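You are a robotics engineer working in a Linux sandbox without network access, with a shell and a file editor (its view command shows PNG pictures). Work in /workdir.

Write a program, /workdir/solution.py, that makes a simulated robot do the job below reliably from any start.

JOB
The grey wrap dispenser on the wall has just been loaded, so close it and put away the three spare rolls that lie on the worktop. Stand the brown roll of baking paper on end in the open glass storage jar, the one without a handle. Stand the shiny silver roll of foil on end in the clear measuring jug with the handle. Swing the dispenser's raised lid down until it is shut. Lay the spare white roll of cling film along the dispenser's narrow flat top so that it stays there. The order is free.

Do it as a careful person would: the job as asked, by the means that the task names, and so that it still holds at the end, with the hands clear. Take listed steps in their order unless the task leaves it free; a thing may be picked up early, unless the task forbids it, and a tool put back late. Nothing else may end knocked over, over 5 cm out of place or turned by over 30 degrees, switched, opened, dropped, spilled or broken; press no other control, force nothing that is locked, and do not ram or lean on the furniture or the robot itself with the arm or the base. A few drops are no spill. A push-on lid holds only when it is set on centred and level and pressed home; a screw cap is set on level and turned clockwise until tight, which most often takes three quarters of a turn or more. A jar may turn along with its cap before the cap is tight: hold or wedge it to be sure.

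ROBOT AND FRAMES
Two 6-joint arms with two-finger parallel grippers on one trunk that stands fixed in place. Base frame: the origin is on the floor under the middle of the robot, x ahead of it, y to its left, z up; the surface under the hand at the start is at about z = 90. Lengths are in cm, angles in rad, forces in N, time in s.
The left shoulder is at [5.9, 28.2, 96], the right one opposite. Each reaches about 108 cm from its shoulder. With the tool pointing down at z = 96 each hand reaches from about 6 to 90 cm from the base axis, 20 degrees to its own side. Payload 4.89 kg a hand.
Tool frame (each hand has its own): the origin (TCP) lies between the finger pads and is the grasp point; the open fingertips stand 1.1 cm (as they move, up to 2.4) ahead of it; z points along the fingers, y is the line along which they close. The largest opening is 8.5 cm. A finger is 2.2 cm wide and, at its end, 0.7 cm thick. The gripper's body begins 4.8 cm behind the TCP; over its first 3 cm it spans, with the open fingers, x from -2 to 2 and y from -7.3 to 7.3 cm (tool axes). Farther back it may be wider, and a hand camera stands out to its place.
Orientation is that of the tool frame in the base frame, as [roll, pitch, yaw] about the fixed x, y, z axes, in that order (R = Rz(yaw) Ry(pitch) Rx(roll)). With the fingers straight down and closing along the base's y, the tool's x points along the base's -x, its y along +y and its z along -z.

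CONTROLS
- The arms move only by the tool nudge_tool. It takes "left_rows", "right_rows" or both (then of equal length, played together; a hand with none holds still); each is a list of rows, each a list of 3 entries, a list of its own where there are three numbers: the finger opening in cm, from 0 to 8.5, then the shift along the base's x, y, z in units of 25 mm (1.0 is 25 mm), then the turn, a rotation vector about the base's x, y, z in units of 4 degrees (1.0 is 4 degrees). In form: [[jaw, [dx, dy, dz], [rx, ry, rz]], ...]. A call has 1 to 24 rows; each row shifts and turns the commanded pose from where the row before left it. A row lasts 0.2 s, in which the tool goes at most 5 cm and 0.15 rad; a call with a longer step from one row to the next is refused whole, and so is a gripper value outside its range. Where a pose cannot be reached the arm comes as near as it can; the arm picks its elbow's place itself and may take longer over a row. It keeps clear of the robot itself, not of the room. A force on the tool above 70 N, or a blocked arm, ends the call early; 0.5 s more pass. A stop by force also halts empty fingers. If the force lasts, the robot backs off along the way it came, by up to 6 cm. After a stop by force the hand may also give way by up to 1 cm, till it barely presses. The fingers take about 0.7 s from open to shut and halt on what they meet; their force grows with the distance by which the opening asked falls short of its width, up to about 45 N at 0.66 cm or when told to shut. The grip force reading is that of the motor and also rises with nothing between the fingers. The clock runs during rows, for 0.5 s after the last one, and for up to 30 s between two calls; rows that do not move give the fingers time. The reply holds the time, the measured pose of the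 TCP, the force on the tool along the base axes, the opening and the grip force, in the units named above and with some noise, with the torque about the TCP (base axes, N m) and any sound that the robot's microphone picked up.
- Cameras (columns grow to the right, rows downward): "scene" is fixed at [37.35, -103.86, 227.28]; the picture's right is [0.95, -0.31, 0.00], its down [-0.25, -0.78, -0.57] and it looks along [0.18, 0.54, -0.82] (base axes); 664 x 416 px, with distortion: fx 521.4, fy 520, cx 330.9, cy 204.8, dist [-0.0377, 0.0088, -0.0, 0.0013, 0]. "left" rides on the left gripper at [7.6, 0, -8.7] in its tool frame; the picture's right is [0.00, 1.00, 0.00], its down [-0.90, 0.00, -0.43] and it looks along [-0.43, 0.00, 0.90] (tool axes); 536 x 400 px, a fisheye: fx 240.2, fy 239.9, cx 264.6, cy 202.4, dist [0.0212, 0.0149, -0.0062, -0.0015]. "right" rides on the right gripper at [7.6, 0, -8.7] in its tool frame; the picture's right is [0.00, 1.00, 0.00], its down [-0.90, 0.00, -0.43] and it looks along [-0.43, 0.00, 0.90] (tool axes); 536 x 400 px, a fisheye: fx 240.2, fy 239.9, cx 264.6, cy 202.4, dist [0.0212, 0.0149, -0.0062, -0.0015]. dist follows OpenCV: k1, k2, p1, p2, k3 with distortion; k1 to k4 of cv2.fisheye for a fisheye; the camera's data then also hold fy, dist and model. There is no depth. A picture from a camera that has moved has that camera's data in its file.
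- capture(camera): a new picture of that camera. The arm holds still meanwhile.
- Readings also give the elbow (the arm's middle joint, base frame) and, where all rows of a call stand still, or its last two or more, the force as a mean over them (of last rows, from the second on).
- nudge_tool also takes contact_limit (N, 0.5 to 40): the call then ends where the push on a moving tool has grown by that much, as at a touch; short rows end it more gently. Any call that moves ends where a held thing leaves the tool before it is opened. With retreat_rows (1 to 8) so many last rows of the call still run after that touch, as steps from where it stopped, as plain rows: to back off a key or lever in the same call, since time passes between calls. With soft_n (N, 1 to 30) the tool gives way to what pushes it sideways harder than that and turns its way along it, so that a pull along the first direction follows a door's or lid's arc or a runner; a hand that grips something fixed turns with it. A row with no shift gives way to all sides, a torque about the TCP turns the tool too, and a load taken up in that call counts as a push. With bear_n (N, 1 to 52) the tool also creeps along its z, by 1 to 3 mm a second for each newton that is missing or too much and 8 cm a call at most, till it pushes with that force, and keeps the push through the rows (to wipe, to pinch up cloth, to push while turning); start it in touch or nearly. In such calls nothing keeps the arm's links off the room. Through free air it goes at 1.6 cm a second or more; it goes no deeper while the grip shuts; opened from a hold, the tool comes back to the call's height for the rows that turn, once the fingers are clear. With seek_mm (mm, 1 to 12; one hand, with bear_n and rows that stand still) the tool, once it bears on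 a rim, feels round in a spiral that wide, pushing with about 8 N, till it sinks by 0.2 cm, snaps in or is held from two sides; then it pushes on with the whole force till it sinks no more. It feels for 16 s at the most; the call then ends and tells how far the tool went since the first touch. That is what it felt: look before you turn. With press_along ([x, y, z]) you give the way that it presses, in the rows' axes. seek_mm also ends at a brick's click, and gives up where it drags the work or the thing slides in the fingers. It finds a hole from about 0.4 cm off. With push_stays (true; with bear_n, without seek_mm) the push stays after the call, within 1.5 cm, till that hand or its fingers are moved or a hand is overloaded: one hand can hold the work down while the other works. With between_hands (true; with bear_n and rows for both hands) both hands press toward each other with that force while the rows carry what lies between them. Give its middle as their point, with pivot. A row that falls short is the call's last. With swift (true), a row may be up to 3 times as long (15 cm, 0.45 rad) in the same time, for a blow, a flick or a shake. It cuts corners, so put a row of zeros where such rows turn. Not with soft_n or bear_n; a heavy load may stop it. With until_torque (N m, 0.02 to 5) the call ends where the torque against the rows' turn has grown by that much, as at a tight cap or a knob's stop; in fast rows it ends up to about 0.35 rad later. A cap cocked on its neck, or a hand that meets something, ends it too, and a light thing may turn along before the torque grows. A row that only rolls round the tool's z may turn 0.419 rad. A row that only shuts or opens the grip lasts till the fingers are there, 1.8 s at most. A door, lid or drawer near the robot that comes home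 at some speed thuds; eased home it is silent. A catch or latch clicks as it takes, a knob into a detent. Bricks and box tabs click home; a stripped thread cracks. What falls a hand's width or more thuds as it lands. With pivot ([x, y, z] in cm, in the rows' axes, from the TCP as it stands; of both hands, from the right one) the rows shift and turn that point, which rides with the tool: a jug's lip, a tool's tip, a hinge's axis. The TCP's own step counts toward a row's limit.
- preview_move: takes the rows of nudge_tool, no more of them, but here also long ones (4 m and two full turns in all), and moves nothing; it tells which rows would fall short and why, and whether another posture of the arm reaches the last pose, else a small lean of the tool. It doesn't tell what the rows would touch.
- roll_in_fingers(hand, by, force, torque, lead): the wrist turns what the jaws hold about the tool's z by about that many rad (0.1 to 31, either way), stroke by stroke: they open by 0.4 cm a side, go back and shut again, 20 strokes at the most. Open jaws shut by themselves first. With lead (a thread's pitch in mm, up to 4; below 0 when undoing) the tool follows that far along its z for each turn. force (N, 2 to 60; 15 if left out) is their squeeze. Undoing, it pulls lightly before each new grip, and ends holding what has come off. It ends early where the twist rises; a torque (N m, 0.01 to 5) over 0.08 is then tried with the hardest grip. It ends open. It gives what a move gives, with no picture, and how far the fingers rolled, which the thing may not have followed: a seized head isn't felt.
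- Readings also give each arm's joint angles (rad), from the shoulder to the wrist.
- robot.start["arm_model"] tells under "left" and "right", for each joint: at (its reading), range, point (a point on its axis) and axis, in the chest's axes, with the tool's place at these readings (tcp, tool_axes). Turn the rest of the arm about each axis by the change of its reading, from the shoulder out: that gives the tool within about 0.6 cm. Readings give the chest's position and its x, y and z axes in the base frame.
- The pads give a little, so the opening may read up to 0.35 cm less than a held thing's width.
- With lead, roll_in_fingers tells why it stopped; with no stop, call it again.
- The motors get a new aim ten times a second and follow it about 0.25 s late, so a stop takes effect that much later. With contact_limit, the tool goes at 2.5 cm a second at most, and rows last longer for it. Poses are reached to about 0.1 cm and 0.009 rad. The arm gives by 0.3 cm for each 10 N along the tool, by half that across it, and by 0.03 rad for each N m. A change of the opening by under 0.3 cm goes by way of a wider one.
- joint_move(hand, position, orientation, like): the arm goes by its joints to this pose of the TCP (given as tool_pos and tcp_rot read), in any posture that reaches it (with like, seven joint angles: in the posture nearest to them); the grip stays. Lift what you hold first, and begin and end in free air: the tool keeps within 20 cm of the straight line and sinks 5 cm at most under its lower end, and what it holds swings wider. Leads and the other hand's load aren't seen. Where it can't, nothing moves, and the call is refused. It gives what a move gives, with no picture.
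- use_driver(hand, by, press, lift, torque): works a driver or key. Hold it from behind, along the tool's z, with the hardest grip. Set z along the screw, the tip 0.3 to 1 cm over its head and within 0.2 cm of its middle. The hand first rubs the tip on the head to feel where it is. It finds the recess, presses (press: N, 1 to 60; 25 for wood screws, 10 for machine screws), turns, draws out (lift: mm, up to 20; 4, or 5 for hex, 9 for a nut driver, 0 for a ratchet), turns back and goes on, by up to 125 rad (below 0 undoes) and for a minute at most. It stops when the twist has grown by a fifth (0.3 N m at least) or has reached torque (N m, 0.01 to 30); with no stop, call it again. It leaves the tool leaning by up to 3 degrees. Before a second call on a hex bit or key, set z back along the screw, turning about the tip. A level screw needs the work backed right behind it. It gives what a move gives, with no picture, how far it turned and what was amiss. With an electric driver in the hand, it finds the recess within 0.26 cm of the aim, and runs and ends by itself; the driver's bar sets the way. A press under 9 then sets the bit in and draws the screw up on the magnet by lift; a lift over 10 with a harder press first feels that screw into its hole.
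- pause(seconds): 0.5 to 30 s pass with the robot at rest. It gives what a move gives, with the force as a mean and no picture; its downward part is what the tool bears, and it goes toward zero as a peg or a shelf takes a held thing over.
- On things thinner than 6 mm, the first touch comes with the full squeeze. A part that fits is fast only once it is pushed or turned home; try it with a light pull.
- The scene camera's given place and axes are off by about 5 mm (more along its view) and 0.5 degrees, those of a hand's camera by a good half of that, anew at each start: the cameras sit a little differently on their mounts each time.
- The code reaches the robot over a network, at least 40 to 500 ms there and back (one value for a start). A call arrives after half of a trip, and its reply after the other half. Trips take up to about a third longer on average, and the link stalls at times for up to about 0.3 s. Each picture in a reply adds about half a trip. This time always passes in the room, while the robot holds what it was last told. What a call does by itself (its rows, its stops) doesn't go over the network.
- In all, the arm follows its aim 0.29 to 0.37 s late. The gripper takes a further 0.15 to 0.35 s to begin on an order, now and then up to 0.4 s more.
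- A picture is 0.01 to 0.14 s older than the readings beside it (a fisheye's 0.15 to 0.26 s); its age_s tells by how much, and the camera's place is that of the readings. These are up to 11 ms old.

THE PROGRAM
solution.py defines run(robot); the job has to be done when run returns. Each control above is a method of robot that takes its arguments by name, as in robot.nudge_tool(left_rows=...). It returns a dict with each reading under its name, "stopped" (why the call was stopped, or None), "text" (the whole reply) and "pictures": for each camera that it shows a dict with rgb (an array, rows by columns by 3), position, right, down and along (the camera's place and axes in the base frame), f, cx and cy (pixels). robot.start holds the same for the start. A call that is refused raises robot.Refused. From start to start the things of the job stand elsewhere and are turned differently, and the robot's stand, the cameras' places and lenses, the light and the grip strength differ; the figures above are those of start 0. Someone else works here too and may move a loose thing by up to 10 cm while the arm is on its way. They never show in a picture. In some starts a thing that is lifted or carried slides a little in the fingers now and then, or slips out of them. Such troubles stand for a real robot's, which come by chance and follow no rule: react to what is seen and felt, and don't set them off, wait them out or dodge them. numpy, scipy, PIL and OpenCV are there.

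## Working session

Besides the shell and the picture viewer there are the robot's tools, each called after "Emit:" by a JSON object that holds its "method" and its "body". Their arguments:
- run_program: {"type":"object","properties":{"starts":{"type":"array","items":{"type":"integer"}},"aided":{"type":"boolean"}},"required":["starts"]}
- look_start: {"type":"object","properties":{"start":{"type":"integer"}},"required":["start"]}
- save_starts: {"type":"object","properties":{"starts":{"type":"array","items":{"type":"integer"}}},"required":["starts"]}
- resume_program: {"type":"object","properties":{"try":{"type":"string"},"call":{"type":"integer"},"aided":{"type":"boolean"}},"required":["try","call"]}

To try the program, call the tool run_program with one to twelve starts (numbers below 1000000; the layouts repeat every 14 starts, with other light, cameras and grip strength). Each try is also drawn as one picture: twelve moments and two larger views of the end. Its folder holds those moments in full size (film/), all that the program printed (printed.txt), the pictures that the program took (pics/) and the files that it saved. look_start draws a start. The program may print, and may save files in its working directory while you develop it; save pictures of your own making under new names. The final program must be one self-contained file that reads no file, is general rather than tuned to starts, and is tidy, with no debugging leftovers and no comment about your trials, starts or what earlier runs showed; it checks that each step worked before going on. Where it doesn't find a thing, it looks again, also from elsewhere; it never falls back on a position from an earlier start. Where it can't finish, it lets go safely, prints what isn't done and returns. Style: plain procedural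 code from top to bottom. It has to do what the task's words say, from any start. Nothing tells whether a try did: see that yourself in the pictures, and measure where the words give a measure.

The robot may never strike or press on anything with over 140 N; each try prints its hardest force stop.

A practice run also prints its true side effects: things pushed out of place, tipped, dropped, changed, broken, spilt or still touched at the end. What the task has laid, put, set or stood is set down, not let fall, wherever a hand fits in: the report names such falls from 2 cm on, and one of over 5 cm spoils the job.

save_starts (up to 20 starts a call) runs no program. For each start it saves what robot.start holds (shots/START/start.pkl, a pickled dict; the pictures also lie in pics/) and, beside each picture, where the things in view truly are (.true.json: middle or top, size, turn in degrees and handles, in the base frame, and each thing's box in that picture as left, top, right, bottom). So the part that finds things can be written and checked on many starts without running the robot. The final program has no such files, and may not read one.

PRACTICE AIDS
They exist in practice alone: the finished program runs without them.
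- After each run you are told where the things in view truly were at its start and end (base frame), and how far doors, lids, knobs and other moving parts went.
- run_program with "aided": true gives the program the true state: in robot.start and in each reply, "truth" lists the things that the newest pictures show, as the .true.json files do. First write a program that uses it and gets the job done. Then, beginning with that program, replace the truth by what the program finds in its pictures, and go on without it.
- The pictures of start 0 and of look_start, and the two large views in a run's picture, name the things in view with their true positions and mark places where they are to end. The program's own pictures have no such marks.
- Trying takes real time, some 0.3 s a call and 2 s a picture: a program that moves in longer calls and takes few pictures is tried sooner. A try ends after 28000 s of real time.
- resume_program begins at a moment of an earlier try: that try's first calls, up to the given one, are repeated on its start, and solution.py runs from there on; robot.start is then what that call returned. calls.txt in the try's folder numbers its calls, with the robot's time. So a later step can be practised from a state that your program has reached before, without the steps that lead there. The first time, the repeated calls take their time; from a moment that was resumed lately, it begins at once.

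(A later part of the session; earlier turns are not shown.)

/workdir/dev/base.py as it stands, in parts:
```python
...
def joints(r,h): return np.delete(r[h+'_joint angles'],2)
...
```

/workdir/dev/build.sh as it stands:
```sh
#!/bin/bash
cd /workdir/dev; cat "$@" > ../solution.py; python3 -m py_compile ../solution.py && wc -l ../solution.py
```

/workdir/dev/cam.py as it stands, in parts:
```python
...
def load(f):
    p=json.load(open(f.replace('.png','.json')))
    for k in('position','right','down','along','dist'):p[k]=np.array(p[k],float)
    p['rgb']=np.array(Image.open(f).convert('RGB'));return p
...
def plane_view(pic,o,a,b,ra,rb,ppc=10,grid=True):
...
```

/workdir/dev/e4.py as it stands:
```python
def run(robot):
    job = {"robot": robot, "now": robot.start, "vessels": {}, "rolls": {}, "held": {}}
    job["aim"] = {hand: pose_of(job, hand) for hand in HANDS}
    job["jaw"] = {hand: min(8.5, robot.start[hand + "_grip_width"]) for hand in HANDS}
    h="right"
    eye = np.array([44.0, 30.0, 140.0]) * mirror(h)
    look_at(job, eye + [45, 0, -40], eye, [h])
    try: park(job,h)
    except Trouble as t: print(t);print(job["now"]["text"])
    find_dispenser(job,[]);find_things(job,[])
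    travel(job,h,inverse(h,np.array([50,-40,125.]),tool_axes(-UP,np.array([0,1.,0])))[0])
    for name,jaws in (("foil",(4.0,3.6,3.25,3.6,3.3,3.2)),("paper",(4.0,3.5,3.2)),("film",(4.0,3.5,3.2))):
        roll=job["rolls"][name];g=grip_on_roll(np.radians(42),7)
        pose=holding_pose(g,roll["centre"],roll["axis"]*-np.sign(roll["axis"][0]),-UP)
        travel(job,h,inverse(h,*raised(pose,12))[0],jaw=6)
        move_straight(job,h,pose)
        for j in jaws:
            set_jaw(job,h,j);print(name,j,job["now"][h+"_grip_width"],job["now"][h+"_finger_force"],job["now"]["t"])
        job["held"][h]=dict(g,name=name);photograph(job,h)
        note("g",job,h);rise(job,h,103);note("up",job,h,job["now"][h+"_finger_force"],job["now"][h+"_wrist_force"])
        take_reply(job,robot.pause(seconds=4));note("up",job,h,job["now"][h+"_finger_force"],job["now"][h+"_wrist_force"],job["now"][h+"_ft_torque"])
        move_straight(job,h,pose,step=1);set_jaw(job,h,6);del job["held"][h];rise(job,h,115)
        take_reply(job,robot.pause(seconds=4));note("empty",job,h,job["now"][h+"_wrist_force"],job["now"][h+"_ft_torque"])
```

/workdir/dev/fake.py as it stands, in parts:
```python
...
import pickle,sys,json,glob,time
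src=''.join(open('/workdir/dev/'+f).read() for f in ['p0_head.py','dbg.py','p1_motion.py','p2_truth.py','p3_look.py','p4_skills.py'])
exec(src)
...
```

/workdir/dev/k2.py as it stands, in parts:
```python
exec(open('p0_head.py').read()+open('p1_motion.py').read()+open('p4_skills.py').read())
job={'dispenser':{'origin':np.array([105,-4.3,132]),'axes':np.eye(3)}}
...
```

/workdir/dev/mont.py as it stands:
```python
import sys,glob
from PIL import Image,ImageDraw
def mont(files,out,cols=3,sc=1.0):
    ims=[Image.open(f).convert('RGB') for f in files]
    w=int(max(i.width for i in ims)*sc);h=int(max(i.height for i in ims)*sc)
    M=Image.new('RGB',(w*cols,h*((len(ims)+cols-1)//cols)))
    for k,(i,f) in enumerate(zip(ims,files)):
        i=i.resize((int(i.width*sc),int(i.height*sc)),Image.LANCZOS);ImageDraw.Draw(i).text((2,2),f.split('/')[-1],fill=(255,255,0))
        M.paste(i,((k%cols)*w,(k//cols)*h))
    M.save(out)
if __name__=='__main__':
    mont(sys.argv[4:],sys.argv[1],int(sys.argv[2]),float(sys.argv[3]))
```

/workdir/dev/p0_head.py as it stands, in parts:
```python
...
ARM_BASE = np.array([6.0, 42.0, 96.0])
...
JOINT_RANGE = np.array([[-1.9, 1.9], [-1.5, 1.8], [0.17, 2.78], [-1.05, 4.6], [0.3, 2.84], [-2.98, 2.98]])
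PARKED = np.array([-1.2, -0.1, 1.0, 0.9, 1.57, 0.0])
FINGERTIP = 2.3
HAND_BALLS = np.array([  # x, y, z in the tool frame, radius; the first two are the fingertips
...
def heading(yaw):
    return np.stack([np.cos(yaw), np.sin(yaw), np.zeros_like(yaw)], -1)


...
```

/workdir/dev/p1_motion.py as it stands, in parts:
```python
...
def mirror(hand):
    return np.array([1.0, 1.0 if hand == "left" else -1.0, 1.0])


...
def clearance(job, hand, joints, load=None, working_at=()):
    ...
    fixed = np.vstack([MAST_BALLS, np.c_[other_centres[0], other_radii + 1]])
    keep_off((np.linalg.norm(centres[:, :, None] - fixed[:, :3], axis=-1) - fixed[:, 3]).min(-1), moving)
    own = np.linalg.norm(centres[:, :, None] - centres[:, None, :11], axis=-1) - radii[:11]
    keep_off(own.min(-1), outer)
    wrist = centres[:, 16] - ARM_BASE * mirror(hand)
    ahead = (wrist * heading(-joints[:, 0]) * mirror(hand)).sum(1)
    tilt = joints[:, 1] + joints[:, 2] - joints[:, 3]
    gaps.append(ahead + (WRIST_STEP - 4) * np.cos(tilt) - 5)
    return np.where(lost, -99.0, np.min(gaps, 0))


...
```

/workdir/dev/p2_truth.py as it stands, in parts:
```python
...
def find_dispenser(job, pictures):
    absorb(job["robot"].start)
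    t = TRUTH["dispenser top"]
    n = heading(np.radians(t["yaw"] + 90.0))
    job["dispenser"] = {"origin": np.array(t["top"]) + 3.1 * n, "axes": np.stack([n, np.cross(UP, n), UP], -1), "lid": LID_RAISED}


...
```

Emit:
{"method": "run_program", "body": {"starts": [0], "aided": true}}

```text
start 0: the program crashed; ended at 7 s after 4 calls; force stops 0; side effects: none; picture: runs/009_start0/film.png
truly, at the start (base frame, cm): new baking paper roll middle [41.0, -27.0, 91.7], turned -176.0 degrees; glass storage jar middle [34.4, -8.7, 98.2], turned -93.0 degrees; new kitchen foil roll middle [45.0, -48.0, 91.7], turned -178.0 degrees; measuring jug middle [38.4, -58.7, 97.2], turned 7.0 degrees; dispenser lid middle [83.2, -34.3, 130.3], turned to 101.7 degrees (shut 0.0, open 102.0); new cling film roll middle [61.0, -37.0, 91.7], turned 0.0 degrees; dispenser top top [91.9, -34.3, 132.0], turned -90.0 degrees; lid middle [59.0, 15.0, 95.9], turned -84.0 degrees; food box middle [59.0, 15.0, 93.0], turned -84.0 degrees; sponge middle [62.0, 41.0, 91.6]; lunch box catch middle [70.3, 18.3, 94.4], turned to 0.0 degrees (shut 0.0, open 90.0); lunch box lid middle [77.7, 18.0, 96.7], turned to -0.0 degrees (shut 0.0, open 105.0); lunch box middle [78.0, 18.0, 92.1], turned -92.0 degrees; washing-up liquid middle [85.0, 43.0, 101.2], turned -85.0 degrees; bread roll middle [59.0, -3.0, 92.3]
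truly, at the end (base frame, cm): new baking paper roll middle [41.0, -27.0, 91.7], turned -176.0 degrees; glass storage jar middle [34.4, -8.7, 98.2], turned -93.0 degrees; new kitchen foil roll middle [45.0, -48.0, 91.7], turned -178.0 degrees; measuring jug middle [38.4, -58.7, 97.2], turned 7.0 degrees; dispenser lid middle [83.2, -34.3, 130.3], turned to 101.7 degrees (shut 0.0, open 102.0); new cling film roll middle [61.0, -37.0, 91.7], turned 0.0 degrees; dispenser top top [91.9, -34.3, 132.0], turned -90.0 degrees; lid middle [59.0, 15.0, 95.9], turned -84.0 degrees; food box middle [59.0, 15.0, 93.0], turned -84.0 degrees; sponge middle [62.0, 41.0, 91.6]; lunch box catch middle [70.3, 18.3, 94.4], turned to 0.0 degrees (shut 0.0, open 90.0); lunch box lid middle [77.7, 18.0, 96.7], turned to -0.0 degrees (shut 0.0, open 105.0); lunch box middle [78.0, 18.0, 92.1], turned -92.0 degrees; washing-up liquid middle [85.0, 43.0, 101.2], turned -85.0 degrees; bread roll middle [59.0, -3.0, 92.3]
truly, parts that move: dispenser lid turns from 0 (shut) to 102 (open) degrees: 101.7 at the start, 101.7 to 101.7 on the way, 101.7 at the end; lunch box catch turns from 0 (shut) to 90 (open) degrees: 0 at the start, 0 to 0 on the way, 0 at the end; lunch box lid turns from 0 (shut) to 105 (open) degrees: -0 at the start, -0 to -0 on the way, -0 at the end
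the right arm was stopped on its way: stopped in row 11 (right hand): the arm was blocked; the commanded pose is now the measured one
t: 5.9
left_tool_pos: [51.24, 28.21, 122.91]
left_tcp_rot: [-3.142, 0.0, -3.141]
left_wrist_force: [0.0, -0.3, 1.6]
left_ft_torque: [0.0, 0.02, 0.01]
left_grip_width: 8.52
left_finger_force: 0.0
left_joint angles: [0.01, -0.066, 0.0, 1.412, 1.347, 1.571, 0.009]
left_elbow: [2.98, 41.36, 138.25]
right_tool_pos: [40.19, -63.3, 138.47]
right_tcp_rot: [3.117, 0.22, 2.25]
right_wrist_force: [0.1, 0.3, 1.0]
right_ft_torque: [-0.04, -0.03, 0.03]
right_grip_width: 8.51
right_finger_force: 0.1
right_joint angles: [-0.913, -0.222, 0.0, 1.185, 1.182, 1.543, -0.021]
right_elbow: [0.71, -34.31, 137.6]
right joints allow a turn about the tool's z of: [2.967, -2.967]
the right upper arm leant on something, up to 50 N
chest position: [-0.06, 0.03, 96.0]
chest axes: [[1.0, -0.0001, 0.0007], [0.0001, 1.0, -0.0005], [-0.0007, 0.0005, 1.0]]
stops so far: 1
stopped in row 11 (right hand): the arm was blocked; the commanded pose is now the measured one
Traceback (most recent call last):
  File "solution.py", line 727, in run
    travel(job,h,inverse(h,np.array([50,-40,125.]),tool_axes(-UP,np.array([0,1.,0])))[0])
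    ~~~~~~^^^^^^^^^^^^^^^^^^^^^^^^^^^^^^^^^^^^^^^^^^^^^^^^^^^^^^^^^^^^^^^^^^^^^^^^^^^^^^^
  File "solution.py", line 343, in travel
    raise Trouble(f"the {hand} arm was stopped on its way: {stopped}")
<run_path>.Trouble: the right arm was stopped on its way: stopped in row 2 (right hand): the arm was blocked (upper arm on something outside); the commanded pose is now the measured one
```

```bash
cd /workdir/dev; python3 - <<'E'
from cam import *
a=plane_view(load('../shots/0/pics/000_right.png'),[0,0,90],[0,-1,0],[-1,0,0],(-10,70),(-50,10),9)
p=load('../runs/005_start0/pics/040_left.png')
b=plane_view(load('../shots/12/pics/000_scene.png'),[0,0,96],[0,-1,0],[-1,0,0],(-70,10),(-50,10),9)
Image.fromarray(np.hstack([a,b])).save('/tmp/a.png')
E
python3 mont.py /tmp/b.png 1 1 $(ls ../runs/009_start0/film/* | tail -1)
```

```text
(no output)
```

View /tmp/a.png

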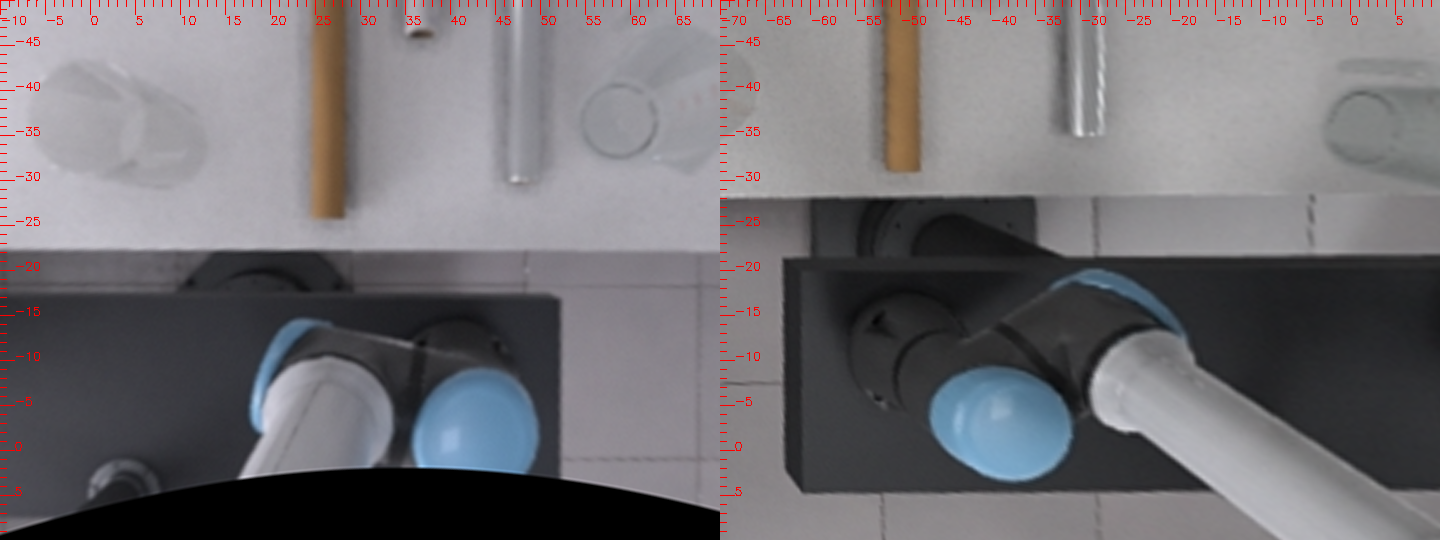

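```bash
cd /workdir/dev; python3 - <<'E'
import re
def sub(f,a,b):
    s=open(f).read();assert a in s,(f,a);open(f,'w').write(s.replace(a,b))
sub('p0_head.py','[-1.2, -0.1, 1.0, 0.9, 1.57, 0.0]','[-0.55, -0.15, 1.0, 0.85, 1.57, 0.0]')
sub('p1_motion.py','''    return np.where(lost, -99.0''','''    shoulder = (ARM_BASE - SHOULDER_REACH * heading(np.pi / 2 - joints[:, 0])) * mirror(hand)
    gaps.append(3 * (job["edge"]["distance"] - shoulder @ job["edge"]["inward"] - 0.8))
    return np.where(lost, -99.0''')
sub('p0_head.py','FINGERTIP = 2.3','SHOULDER_REACH = 21.0\nFINGERTIP = 2.3')
sub('p2_truth.py','''    job["dispenser"] = {''','''    job["edge"] = {"inward": n, "distance": np.array(t["top"]) @ n - 69.7}
    job["dispenser"] = {''')
for f in ('p4_skills.py','e4.py'):
    sub(f,'''"held": {}}
''','''"held": {},
           "edge": {"inward": np.array([1.0, 0.0, 0.0]), "distance": 20.0}}
''')
E
./build.sh p0_head.py dbg.py p1_motion.py p2_truth.py p3_look.py p4_skills.py e4.py; cat > sub.py <<'E'
def sub(f,a,b,n=1):
    f='/workdir/dev/'+f;s=open(f).read();assert s.count(a)==n,(f,a,s.count(a));open(f,'w').write(s.replace(a,b))
E
```

```text
745 ../solution.py
```

Emit:
{"method": "run_program", "body": {"starts": [0], "aided": true}}

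```text
start 0: the program crashed; ended at 78 s after 32 calls; force stops 1, the hardest at 109 N; side effects: none; picture: runs/010_start0/film.png
truly, at the start (base frame, cm): new baking paper roll middle [41.0, -27.0, 91.7], turned -176.0 degrees; glass storage jar middle [34.4, -8.7, 98.2], turned -93.0 degrees; new kitchen foil roll middle [45.0, -48.0, 91.7], turned -178.0 degrees; measuring jug middle [38.4, -58.7, 97.2], turned 7.0 degrees; dispenser lid middle [83.2, -34.3, 130.3], turned to 101.7 degrees (shut 0.0, open 102.0); new cling film roll middle [61.0, -37.0, 91.7], turned 0.0 degrees; dispenser top top [91.9, -34.3, 132.0], turned -90.0 degrees; lid middle [59.0, 15.0, 95.9], turned -84.0 degrees; food box middle [59.0, 15.0, 93.0], turned -84.0 degrees; sponge middle [62.0, 41.0, 91.6]; lunch box catch middle [70.3, 18.3, 94.4], turned to 0.0 degrees (shut 0.0, open 90.0); lunch box lid middle [77.7, 18.0, 96.7], turned to -0.0 degrees (shut 0.0, open 105.0); lunch box middle [78.0, 18.0, 92.1], turned -92.0 degrees; washing-up liquid middle [85.0, 43.0, 101.2], turned -85.0 degrees; bread roll middle [59.0, -3.0, 92.3]
truly, at the end (base frame, cm): new baking paper roll middle [41.0, -26.9, 91.7], turned -180.0 degrees; glass storage jar middle [34.4, -8.7, 98.2], turned -93.0 degrees; new kitchen foil roll middle [44.9, -47.9, 91.7], turned 131.0 degrees; measuring jug middle [38.4, -58.7, 97.2], turned 7.0 degrees; dispenser lid middle [89.1, -34.3, 122.2], turned to 0.1 degrees (shut 0.0, open 102.0); new cling film roll middle [61.0, -37.0, 91.7], turned 0.0 degrees; dispenser top top [91.9, -34.3, 132.0], turned -90.0 degrees; cling film sheet middle [91.0, -33.1, 124.0]; lid middle [59.0, 15.0, 95.9], turned -84.0 degrees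; food box middle [59.0, 15.0, 93.0], turned -84.0 degrees; guide bar middle [85.0, -34.0, 90.7], turned -90.0 degrees; film clip's sprung half middle [84.4, -47.7, 90.9], turned to -2.4 degrees (shut -6.0, open 28.0); sponge middle [62.0, 41.0, 91.6]; lunch box catch middle [70.3, 18.3, 94.4], turned to 0.0 degrees (shut 0.0, open 90.0); cherry tomato middle [62.6, -64.1, 92.2], turned -50.0 degrees; cereal bowl middle [61.0, -65.0, 93.4], turned -90.0 degrees
truly, parts that move: dispenser lid turns from 0 (shut) to 102 (open) degrees: 101.7 at the start, 0.1 to 101.7 on the way, 0.1 at the end; lunch box catch turns from 0 (shut) to 90 (open) degrees: 0 at the start, 0 to 0 on the way, 0 at the end; lunch box lid turns from 0 (shut) to 105 (open) degrees: -0 at the start, -0 to -0 on the way, -0 at the end; foil flap turns from 0 (shut) to 60 (open) degrees: -0 at the start, -0 to -0 on the way, -0 at the end; film clip's sprung half turns from -6 (shut) to 28 (open) degrees: -2.4 at the start, -2.4 to -2.4 on the way, -2.4 at the end
foil 4.0 4.03 0.1 13.3
foil 3.6 3.65 0.1 14.9
foil 3.25 3.43 13.2 16.8
foil 3.6 3.59 0.3 18.8
foil 3.3 3.47 11.3 20.6
foil 3.2 3.47 13.3 22.1
g t=22.1 right [ 52.1 -47.7  92.8] w=3.47 inhand err [0.  0.1 0.1] tilt 90
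up t=24.9 right [ 52.1 -47.8 102.9] w=3.44 inhand err [-1.1  0.   0.9] tilt 105 13.1 [0.1, -0.1, -0.6]
up t=29.6 right [ 52.1 -47.8 102.9] w=3.44 inhand err [-1.1  0.   0.9] tilt 105 13.4 [0.3, 0.3, -1.4] [-0.02, -0.09, 0.02]
empty t=43.3 right [ 52.  -47.7 115. ] w=6.06 [0.5, -0.6, 0.8] [-0.02, 0.01, -0.02]
paper 4.0 4.04 0.1 49.5
paper 3.5 3.63 6.4 51.8
paper 3.2 3.6 23.6 53.4
g t=53.4 right [ 48.1 -26.6  92.7] w=3.6 inhand err [0.1 0.  0.1] tilt 90
up t=56.2 right [ 48.1 -26.6 103. ] w=3.6 inhand err [0.1 0.  0.1] tilt 90 23.5 [0.3, -0.5, -0.9]
up t=61.0 right [ 48.1 -26.5 103. ] w=3.6 inhand err [0.1 0.  0.1] tilt 90 22.9 [0.5, 0.5, -1.2] [0.02, -0.07, 0.03]
empty t=74.2 right [ 48.1 -26.6 115. ] w=6.02 [-0.5, 0.5, -0.1] [-0.05, 0.03, 0.02]
Traceback (most recent call last):
  File "solution.py", line 737, in run
    travel(job,h,inverse(h,*raised(pose,12))[0],jaw=6)
    ~~~~~~^^^^^^^^^^^^^^^^^^^^^^^^^^^^^^^^^^^^^^^^^^^^
  File "solution.py", line 346, in travel
    raise Trouble(f"the {hand} arm was stopped on its way: {stopped}")
<run_path>.Trouble: the right arm was stopped on its way: stopped in row 13 (right hand): the force on the tool passed its limit at 109 N (the readings are from after the stop); the commanded pose is now the measured one
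```

```bash
cd /workdir; ls; ls dev; cat dev/p0_head.py; cat dev/p1_motion.py
```

```text
__pycache__
dev
pics
runs
shots
solution.py
start0
base.py
build.sh
cam.py
dbg.py
e1.py
e2.py
e3.py
e4.py
fake.py
k0.py
k1.py
k2.py
kin.py
mk.sh
mont.py
p0_head.py
p1_motion.py
p2_truth.py
p3_look.py
p4_skills.py
sub.py
t1.py
"""Shut the wrap dispenser and put the three spare rolls away.

Lengths are in cm, angles in rad unless a name says otherwise, all in the robot's base frame.
The dict `job` carries the robot, its last readings and what is known about the room.
"""
import itertools

import cv2
import numpy as np
from scipy.spatial.transform import Rotation

UP = np.array([0.0, 0.0, 1.0])
HANDS = ("left", "right")
WORKTOP = 90.0

# The robot: left arm (the right one is its mirror image), gripper and mast.
ARM_BASE = np.array([6.0, 42.0, 96.0])
UPPER_ARM, FOREARM, WRIST_SIDE, WRIST_STEP, HAND_LENGTH = 42.5, 39.2, 13.4, 10.0, 24.2
JOINT_RANGE = np.array([[-1.9, 1.9], [-1.5, 1.8], [0.17, 2.78], [-1.05, 4.6], [0.3, 2.84], [-2.98, 2.98]])
PARKED = np.array([-0.55, -0.15, 1.0, 0.85, 1.57, 0.0])
SHOULDER_REACH = 21.0
FINGERTIP = 2.3
HAND_BALLS = np.array([  # x, y, z in the tool frame, radius; the first two are the fingertips
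    [0, 3.0, 0.5, 1.2], [0, -3.0, 0.5, 1.2], [0, 4.0, -3.0, 1.8], [0, -4.0, -3.0, 1.8],
    [0, 5.1, -6.8, 2.1], [0, -5.1, -6.8, 2.1], [0, 0, -7.5, 2.8], [0, 0, -12.5, 4.2], [0, 0, -18, 4.2],
    [0, 0, -24, 4.6], [0, 0, -27, 4.2], [7.9, 0, -9.5, 2.3], [-4.4, 0, -10, 2.3]])
MAST_BALLS = np.array([[-7, 0, z, 6] for z in range(85, 150, 10)] + [[-4, 0, 155, 14]], float)

# The things of the job.
ROLL_RADIUS, ROLL_LENGTH = 1.72, 29.6
VESSELS = {"jar": {"foot": 5.0, "rim": 5.0, "height": 16.4, "floor": 0.8},
           "jug": {"foot": 4.6, "rim": 6.0, "height": 14.5, "floor": 0.7}}
BOX_HALF_WIDTH, BOX_DEPTH, BOX_HEIGHT = 19.3, 6.1, 17.0
HINGE_OUT, HINGE_DOWN, LID_LENGTH, LID_RAISED = 5.6, 3.3, 13.4, np.radians(102)
CLUTTER_HEIGHT = 10.0


class Trouble(Exception):
    """A step could not be done or did not work."""


def unit(v):
    v = np.asarray(v, float)
    return v / (np.linalg.norm(v, axis=-1, keepdims=True) + 1e-12)


def heading(yaw):
    return np.stack([np.cos(yaw), np.sin(yaw), np.zeros_like(yaw)], -1)


def turn(rotation_vector):
    return Rotation.from_rotvec(rotation_vector).as_matrix()


def tool_axes(along, closing):
    """The orientation whose fingers point along `along` and close along `closing`."""
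    z = unit(along)
    y = unit(closing - z * (z @ closing))
    return np.stack([np.cross(y, z), y, z], -1)


# ---------------------------------------------------------------- kinematics and clearance

def mirror(hand):
    return np.array([1.0, 1.0 if hand == "left" else -1.0, 1.0])


def forward(hand, joints):
    """Tool places, tool axes and balls around the arm's links for rows of six joint angles."""
    q = np.atleast_2d(joints).T[:, :, None]
    out, side = heading(-q[0, :, 0]), heading(np.pi / 2 - q[0, :, 0])
    elbow = ARM_BASE + UPPER_ARM * (np.sin(q[1]) * out + np.cos(q[1]) * UP)
    wrist = elbow + FOREARM * (np.sin(q[1] + q[2]) * out + np.cos(q[1] + q[2]) * UP)
    tilt = q[1] + q[2] - q[3]
    step = np.cos(tilt) * out - np.sin(tilt) * UP
    z = -np.cos(q[4]) * side - np.sin(q[4]) * np.cross(step, side)
    x = -np.cos(q[5]) * step + np.sin(q[5]) * np.cross(z, step)
    inner = wrist - WRIST_SIDE * side
    place = inner + WRIST_STEP * step + HAND_LENGTH * z
    centres = [ARM_BASE + 0 * out]
    centres += [ARM_BASE + t * (elbow - ARM_BASE) - 13.8 * side for t in np.linspace(0, 1, 6)]
    centres += [elbow + t * (wrist - elbow) for t in np.linspace(0, 1, 7)]
    centres += [wrist - 6.5 * side, inner - 2 * step, inner + 4 * step]
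    radii = np.array([7.5] + [6.5] * 6 + [6.5, 5, 4.8, 4.8, 4.8, 4.8, 5] + [4.5] * 3)
    flip = mirror(hand)
    x, z = x * flip, z * flip
    return place * flip, np.stack([x, np.cross(z, x), z], -1), np.stack(centres, 1) * flip, radii


def inverse(hand, places, axes):
    """Joint angles (elbow up, wrist not flipped) for tool poses; NaN where out of reach."""
    flip = mirror(hand)
    axes = np.reshape(axes, (-1, 3, 3))
    x, z = axes[:, :, 0] * flip, axes[:, :, 2] * flip
    w = np.reshape(places, (-1, 3)) * flip - HAND_LENGTH * z - ARM_BASE
    radius = np.hypot(w[:, 0], w[:, 1])
    q0 = np.arctan2(-w[:, 1], w[:, 0]) - np.arcsin(WRIST_SIDE / np.maximum(radius, WRIST_SIDE))
    out, side = heading(-q0), heading(np.pi / 2 - q0)
    step = unit(np.cross(side, z)) * -1
    q4 = np.arccos(np.clip(-(z * side).sum(1), -1, 1))
    q5 = np.arctan2((x * np.cross(z, step)).sum(1), -(x * step).sum(1))
    w = w - WRIST_STEP * step
    ahead, high = (w * out).sum(1), w[:, 2]
    bend = (ahead ** 2 + high ** 2 - UPPER_ARM ** 2 - FOREARM ** 2) / (2 * UPPER_ARM * FOREARM)
    q2 = np.arccos(np.clip(bend, -1, 1))
    q1 = np.arctan2(ahead, high) - np.arctan2(FOREARM * np.sin(q2), UPPER_ARM + FOREARM * np.cos(q2))
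    q3 = (q1 + q2 - np.arctan2(-step[:, 2], (step * out).sum(1)) + 1.3) % (2 * np.pi) - 1.3
    q = np.stack([q0, q1, q2, q3, q4, q5], -1)
    q[(radius < WRIST_SIDE + 2.5) | ((q < JOINT_RANGE[:, 0]) | (q > JOINT_RANGE[:, 1])).any(1)] = np.nan
    return q


def joints_of(job, hand):
    return np.delete(job["now"][hand + "_joint angles"], 2)


def pose_of(job, hand):
    now = job["now"]
    return np.array(now[hand + "_tool_pos"]), Rotation.from_euler("xyz", now[hand + "_tcp_rot"]).as_matrix()


def roll_balls(roll):
    along = np.linspace(-1, 1, 11) * (ROLL_LENGTH / 2 - 1)
    return np.c_[roll["centre"] + along[:, None] * roll["axis"], np.full(11, ROLL_RADIUS + 0.2)]


def arm_balls(hand, joints, load=None):
    """Centres and radii of balls around the links, the hand and its load, and the part of each."""
    place, axes, links, radii = forward(hand, joints)
    local = HAND_BALLS if load is None else np.vstack([HAND_BALLS, load])
    centres = np.concatenate([links, place[:, None] + np.einsum("nij,bj->nbi", axes, local[:, :3])], 1)
    parts = ["arm"] * 14 + ["wrist"] * 3 + ["tip"] * 2 + ["hand"] * (len(HAND_BALLS) - 2)
    return centres, np.r_[radii, local[:, 3]], np.array(parts + ["load"] * (len(local) - len(HAND_BALLS)))


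def box_distance(points, low, high):
    gap = np.maximum(np.array(low) - points, points - np.array(high))
    return np.linalg.norm(np.maximum(gap, 0), axis=-1) + np.minimum(gap.max(-1), 0)


def post_distance(points, foot, radius, height):
    aside = np.linalg.norm(points[..., :2] - foot[:2], axis=-1) - radius
    above = points[..., 2] - WORKTOP - height
    return np.hypot(np.maximum(aside, 0), np.maximum(above, 0)) + np.minimum(np.maximum(aside, above), 0)


def clearance(job, hand, joints, load=None, working_at=()):
    """The least gap between the arm with its load and the room, for each row of joint angles.

    `working_at` names what the fingers and the load may come close to."""
    joints = np.atleast_2d(joints)
    lost = np.isnan(joints).any(1)
    centres, radii, parts = arm_balls(hand, np.where(lost[:, None], PARKED, joints), load)
    working = np.isin(parts, ("tip", "load"))
    outer = working | (parts == "hand")
    moving = np.arange(len(parts)) > 2
    gaps = []

    def keep_off(distance, which):
        gaps.append((distance - radii)[:, which].min(1))

    height = centres[..., 2] - WORKTOP
    keep_off(height - CLUTTER_HEIGHT, moving & ~outer if "worktop" in working_at else moving)
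    keep_off(height + 1.5, moving & ~working)
    box = job.get("dispenser")
    if box:
        local = (centres - box["origin"]) @ box["axes"]
        spared = working | (parts == "hand") if "dispenser" in working_at else np.zeros_like(working)
        depth = BOX_DEPTH + (LID_LENGTH if box["lid"] else 0)
        keep_off(-local[..., 0], ~(working & spared))
        keep_off(box_distance(local, [-depth, -BOX_HALF_WIDTH, -BOX_HEIGHT], [9, BOX_HALF_WIDTH, 0]), ~spared)
        local[..., 1] = np.abs(local[..., 1])
        keep_off(box_distance(local, [-20, BOX_HALF_WIDTH + 13, -99], [9, 999, 99]), moving)
    for name, vessel in job["vessels"].items():
        which = moving & (parts != "load") if name in working_at else moving
        keep_off(post_distance(centres, vessel["foot"], VESSELS[name]["rim"], VESSELS[name]["height"]), which)
        if "handle" in vessel:
            keep_off(post_distance(centres, vessel["foot"] + 7.5 * vessel["handle"], 3, 13.5), which)
        if vessel.get("filled") and name not in working_at:
            keep_off(post_distance(centres, vessel["foot"], vessel["filled"], ROLL_LENGTH + 1), moving)
    other = HANDS[1 - HANDS.index(hand)]
    other_centres, other_radii, _ = arm_balls(other, joints_of(job, other))
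    fixed = np.vstack([MAST_BALLS, np.c_[other_centres[0], other_radii + 1]])
    keep_off((np.linalg.norm(centres[:, :, None] - fixed[:, :3], axis=-1) - fixed[:, 3]).min(-1), moving)
    own = np.linalg.norm(centres[:, :, None] - centres[:, None, :11], axis=-1) - radii[:11]
    keep_off(own.min(-1), outer)
    wrist = centres[:, 16] - ARM_BASE * mirror(hand)
    ahead = (wrist * heading(-joints[:, 0]) * mirror(hand)).sum(1)
    tilt = joints[:, 1] + joints[:, 2] - joints[:, 3]
    gaps.append(ahead + (WRIST_STEP - 4) * np.cos(tilt) - 5)
    shoulder = (ARM_BASE - SHOULDER_REACH * heading(np.pi / 2 - joints[:, 0])) * mirror(hand)
    gaps.append(3 * (job["edge"]["distance"] - shoulder @ job["edge"]["inward"] - 0.8))
    return np.where(lost, -99.0, np.min(gaps, 0))


# ---------------------------------------------------------------- moving

def take_reply(job, reply):
    job["now"] = reply
    if reply["stopped"]:
        job["aim"] = {hand: pose_of(job, hand) for hand in HANDS}
    return reply["stopped"]


def follow(job, hand, poses, jaw=None, **options):
    """Lead the tool through the poses, one a row. Returns why it was stopped, or None."""
    if jaw is not None:
        job["jaw"][hand] = float(jaw)
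    for first in range(0, len(poses), 24):
        rows = []
        place, axes = job["aim"][hand]
        for next_place, next_axes in poses[first:first + 24]:
            spin = Rotation.from_matrix(next_axes @ axes.T).as_rotvec()
            rows.append([job["jaw"][hand], ((next_place - place) / 2.5).tolist(), (spin / np.radians(4)).tolist()])
            place, axes = next_place, next_axes
        try:
            reply = job["robot"].nudge_tool(**{hand + "_rows": rows}, **options)
        except job["robot"].Refused as refusal:
            raise Trouble(f"a move was refused: {refusal}")
        job["aim"][hand] = (place, axes)
        if take_reply(job, reply):
            return reply["stopped"]
        if np.linalg.norm(pose_of(job, hand)[0] - place) > 1.5:
            job["aim"][hand] = pose_of(job, hand)
            return "the arm fell short"
    return None


def straight_poses(start, goal, step):
    spin = Rotation.from_matrix(goal[1] @ start[1].T).as_rotvec()
    count = int(max(np.linalg.norm(goal[0] - start[0]) / step, np.linalg.norm(spin) / 0.1)) + 1
    return [(start[0] + (goal[0] - start[0]) * i / count, turn(spin * i / count) @ start[1])
            for i in range(1, count + 1)]


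def move_straight(job, hand, goal, step=3.0, **options):
    return follow(job, hand, straight_poses(job["aim"][hand], goal, step), **options)


def shift(job, hand, by, step=3.0, **options):
    place, axes = job["aim"][hand]
    return move_straight(job, hand, (place + by, axes), step, **options)


def set_jaw(job, hand, jaw):
    follow(job, hand, [job["aim"][hand]] * 3, jaw=jaw)


def load_of(job, hand):
    return roll_balls(job["held"][hand]) if hand in job["held"] else None


def find_route(job, hand, start, goal, load):
    """Corners of a way through joint space that keeps clear of the room, or None."""
    ends = np.array([start, goal])
    at_ends = clearance(job, hand, ends, load)

    def free(a, b):
        way = np.linspace(a, b, int(np.abs(b - a).max() / 0.05) + 2)
        from_ends = np.abs(way[:, None] - ends).max(-1)
        wanted = np.minimum(3.0, (at_ends - 0.3 + 8 * from_ends).min(1))
        return (clearance(job, hand, way, load) >= wanted).all()

    def length(*corners):
        return np.linalg.norm(np.diff(corners, axis=0) * [1.5, 1.5, 1.2, 0.8, 0.7, 0.5], axis=1).sum()

    if free(start, goal):
        return [start, goal]
    random = np.random.default_rng(0)
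    vias = start + random.uniform(0, 1, (400, 6)) * (goal - start)
    vias += random.normal(size=(400, 6)) * random.uniform(0.1, 0.7, (400, 1))
    vias = np.clip(vias, *JOINT_RANGE.T)
    vias = sorted(vias[clearance(job, hand, vias, load) > 3.5], key=lambda via: length(start, via, goal))
    from_start, to_goal = [], []
    for via in vias[:80]:
        first, last = free(start, via), free(via, goal)
        if first and last:
            return [start, via, goal]
        from_start += [via] * int(first)
        to_goal += [via] * int(last)
    pairs = sorted(itertools.product(from_start, to_goal), key=lambda pair: length(start, *pair, goal))
    return next(([start, a, b, goal] for a, b in pairs[:120] if free(a, b)), None)


def travel(job, hand, goal_joints, jaw=None):
    """Go through free air to these joint angles; raises Trouble if the arm does not get there."""
    start = inverse(hand, *job["aim"][hand])[0]
    start = joints_of(job, hand) if np.isnan(start).any() else start
    corners = find_route(job, hand, start, goal_joints, load_of(job, hand))
    if corners is None:
        raise Trouble(f"no free way for the {hand} arm")
    way = np.vstack([np.linspace(a, b, 200) for a, b in zip(corners, corners[1:])])
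    places, axes = forward(hand, way)[:2]
    spins = Rotation.from_matrix(axes[1:] @ axes[:-1].transpose(0, 2, 1)).magnitude()
    effort = np.max([np.linalg.norm(np.diff(places, axis=0), axis=1) / 4.0, spins / 0.125,
                     np.abs(np.diff(way, axis=0)).max(1) / 0.16], 0)
    rows = np.r_[0, np.cumsum(effort)]
    picks = np.searchsorted(rows, np.linspace(0, rows[-1], int(rows[-1]) + 2)[1:] - 1e-9)
    stopped = follow(job, hand, [(places[i], axes[i]) for i in picks], jaw=jaw)
    if stopped:
        raise Trouble(f"the {hand} arm was stopped on its way: {stopped}")


def park(job, hand):
    if np.abs(joints_of(job, hand) - PARKED).max() > 0.1:
        travel(job, hand, PARKED)


def rise(job, hand, height):
    """Lift the tool straight up to this height, slowly at first."""
    missing = height - job["aim"][hand][0][2]
    if missing > 0.5:
        place, axes = job["aim"][hand]
        heights = [h for h in (0.3, 0.7, 1.3, 2.2, 3.5, *np.arange(5.5, 60, 2.5)) if h < missing] + [missing]
        return follow(job, hand, [(place + h * UP, axes) for h in heights])
    return None
```

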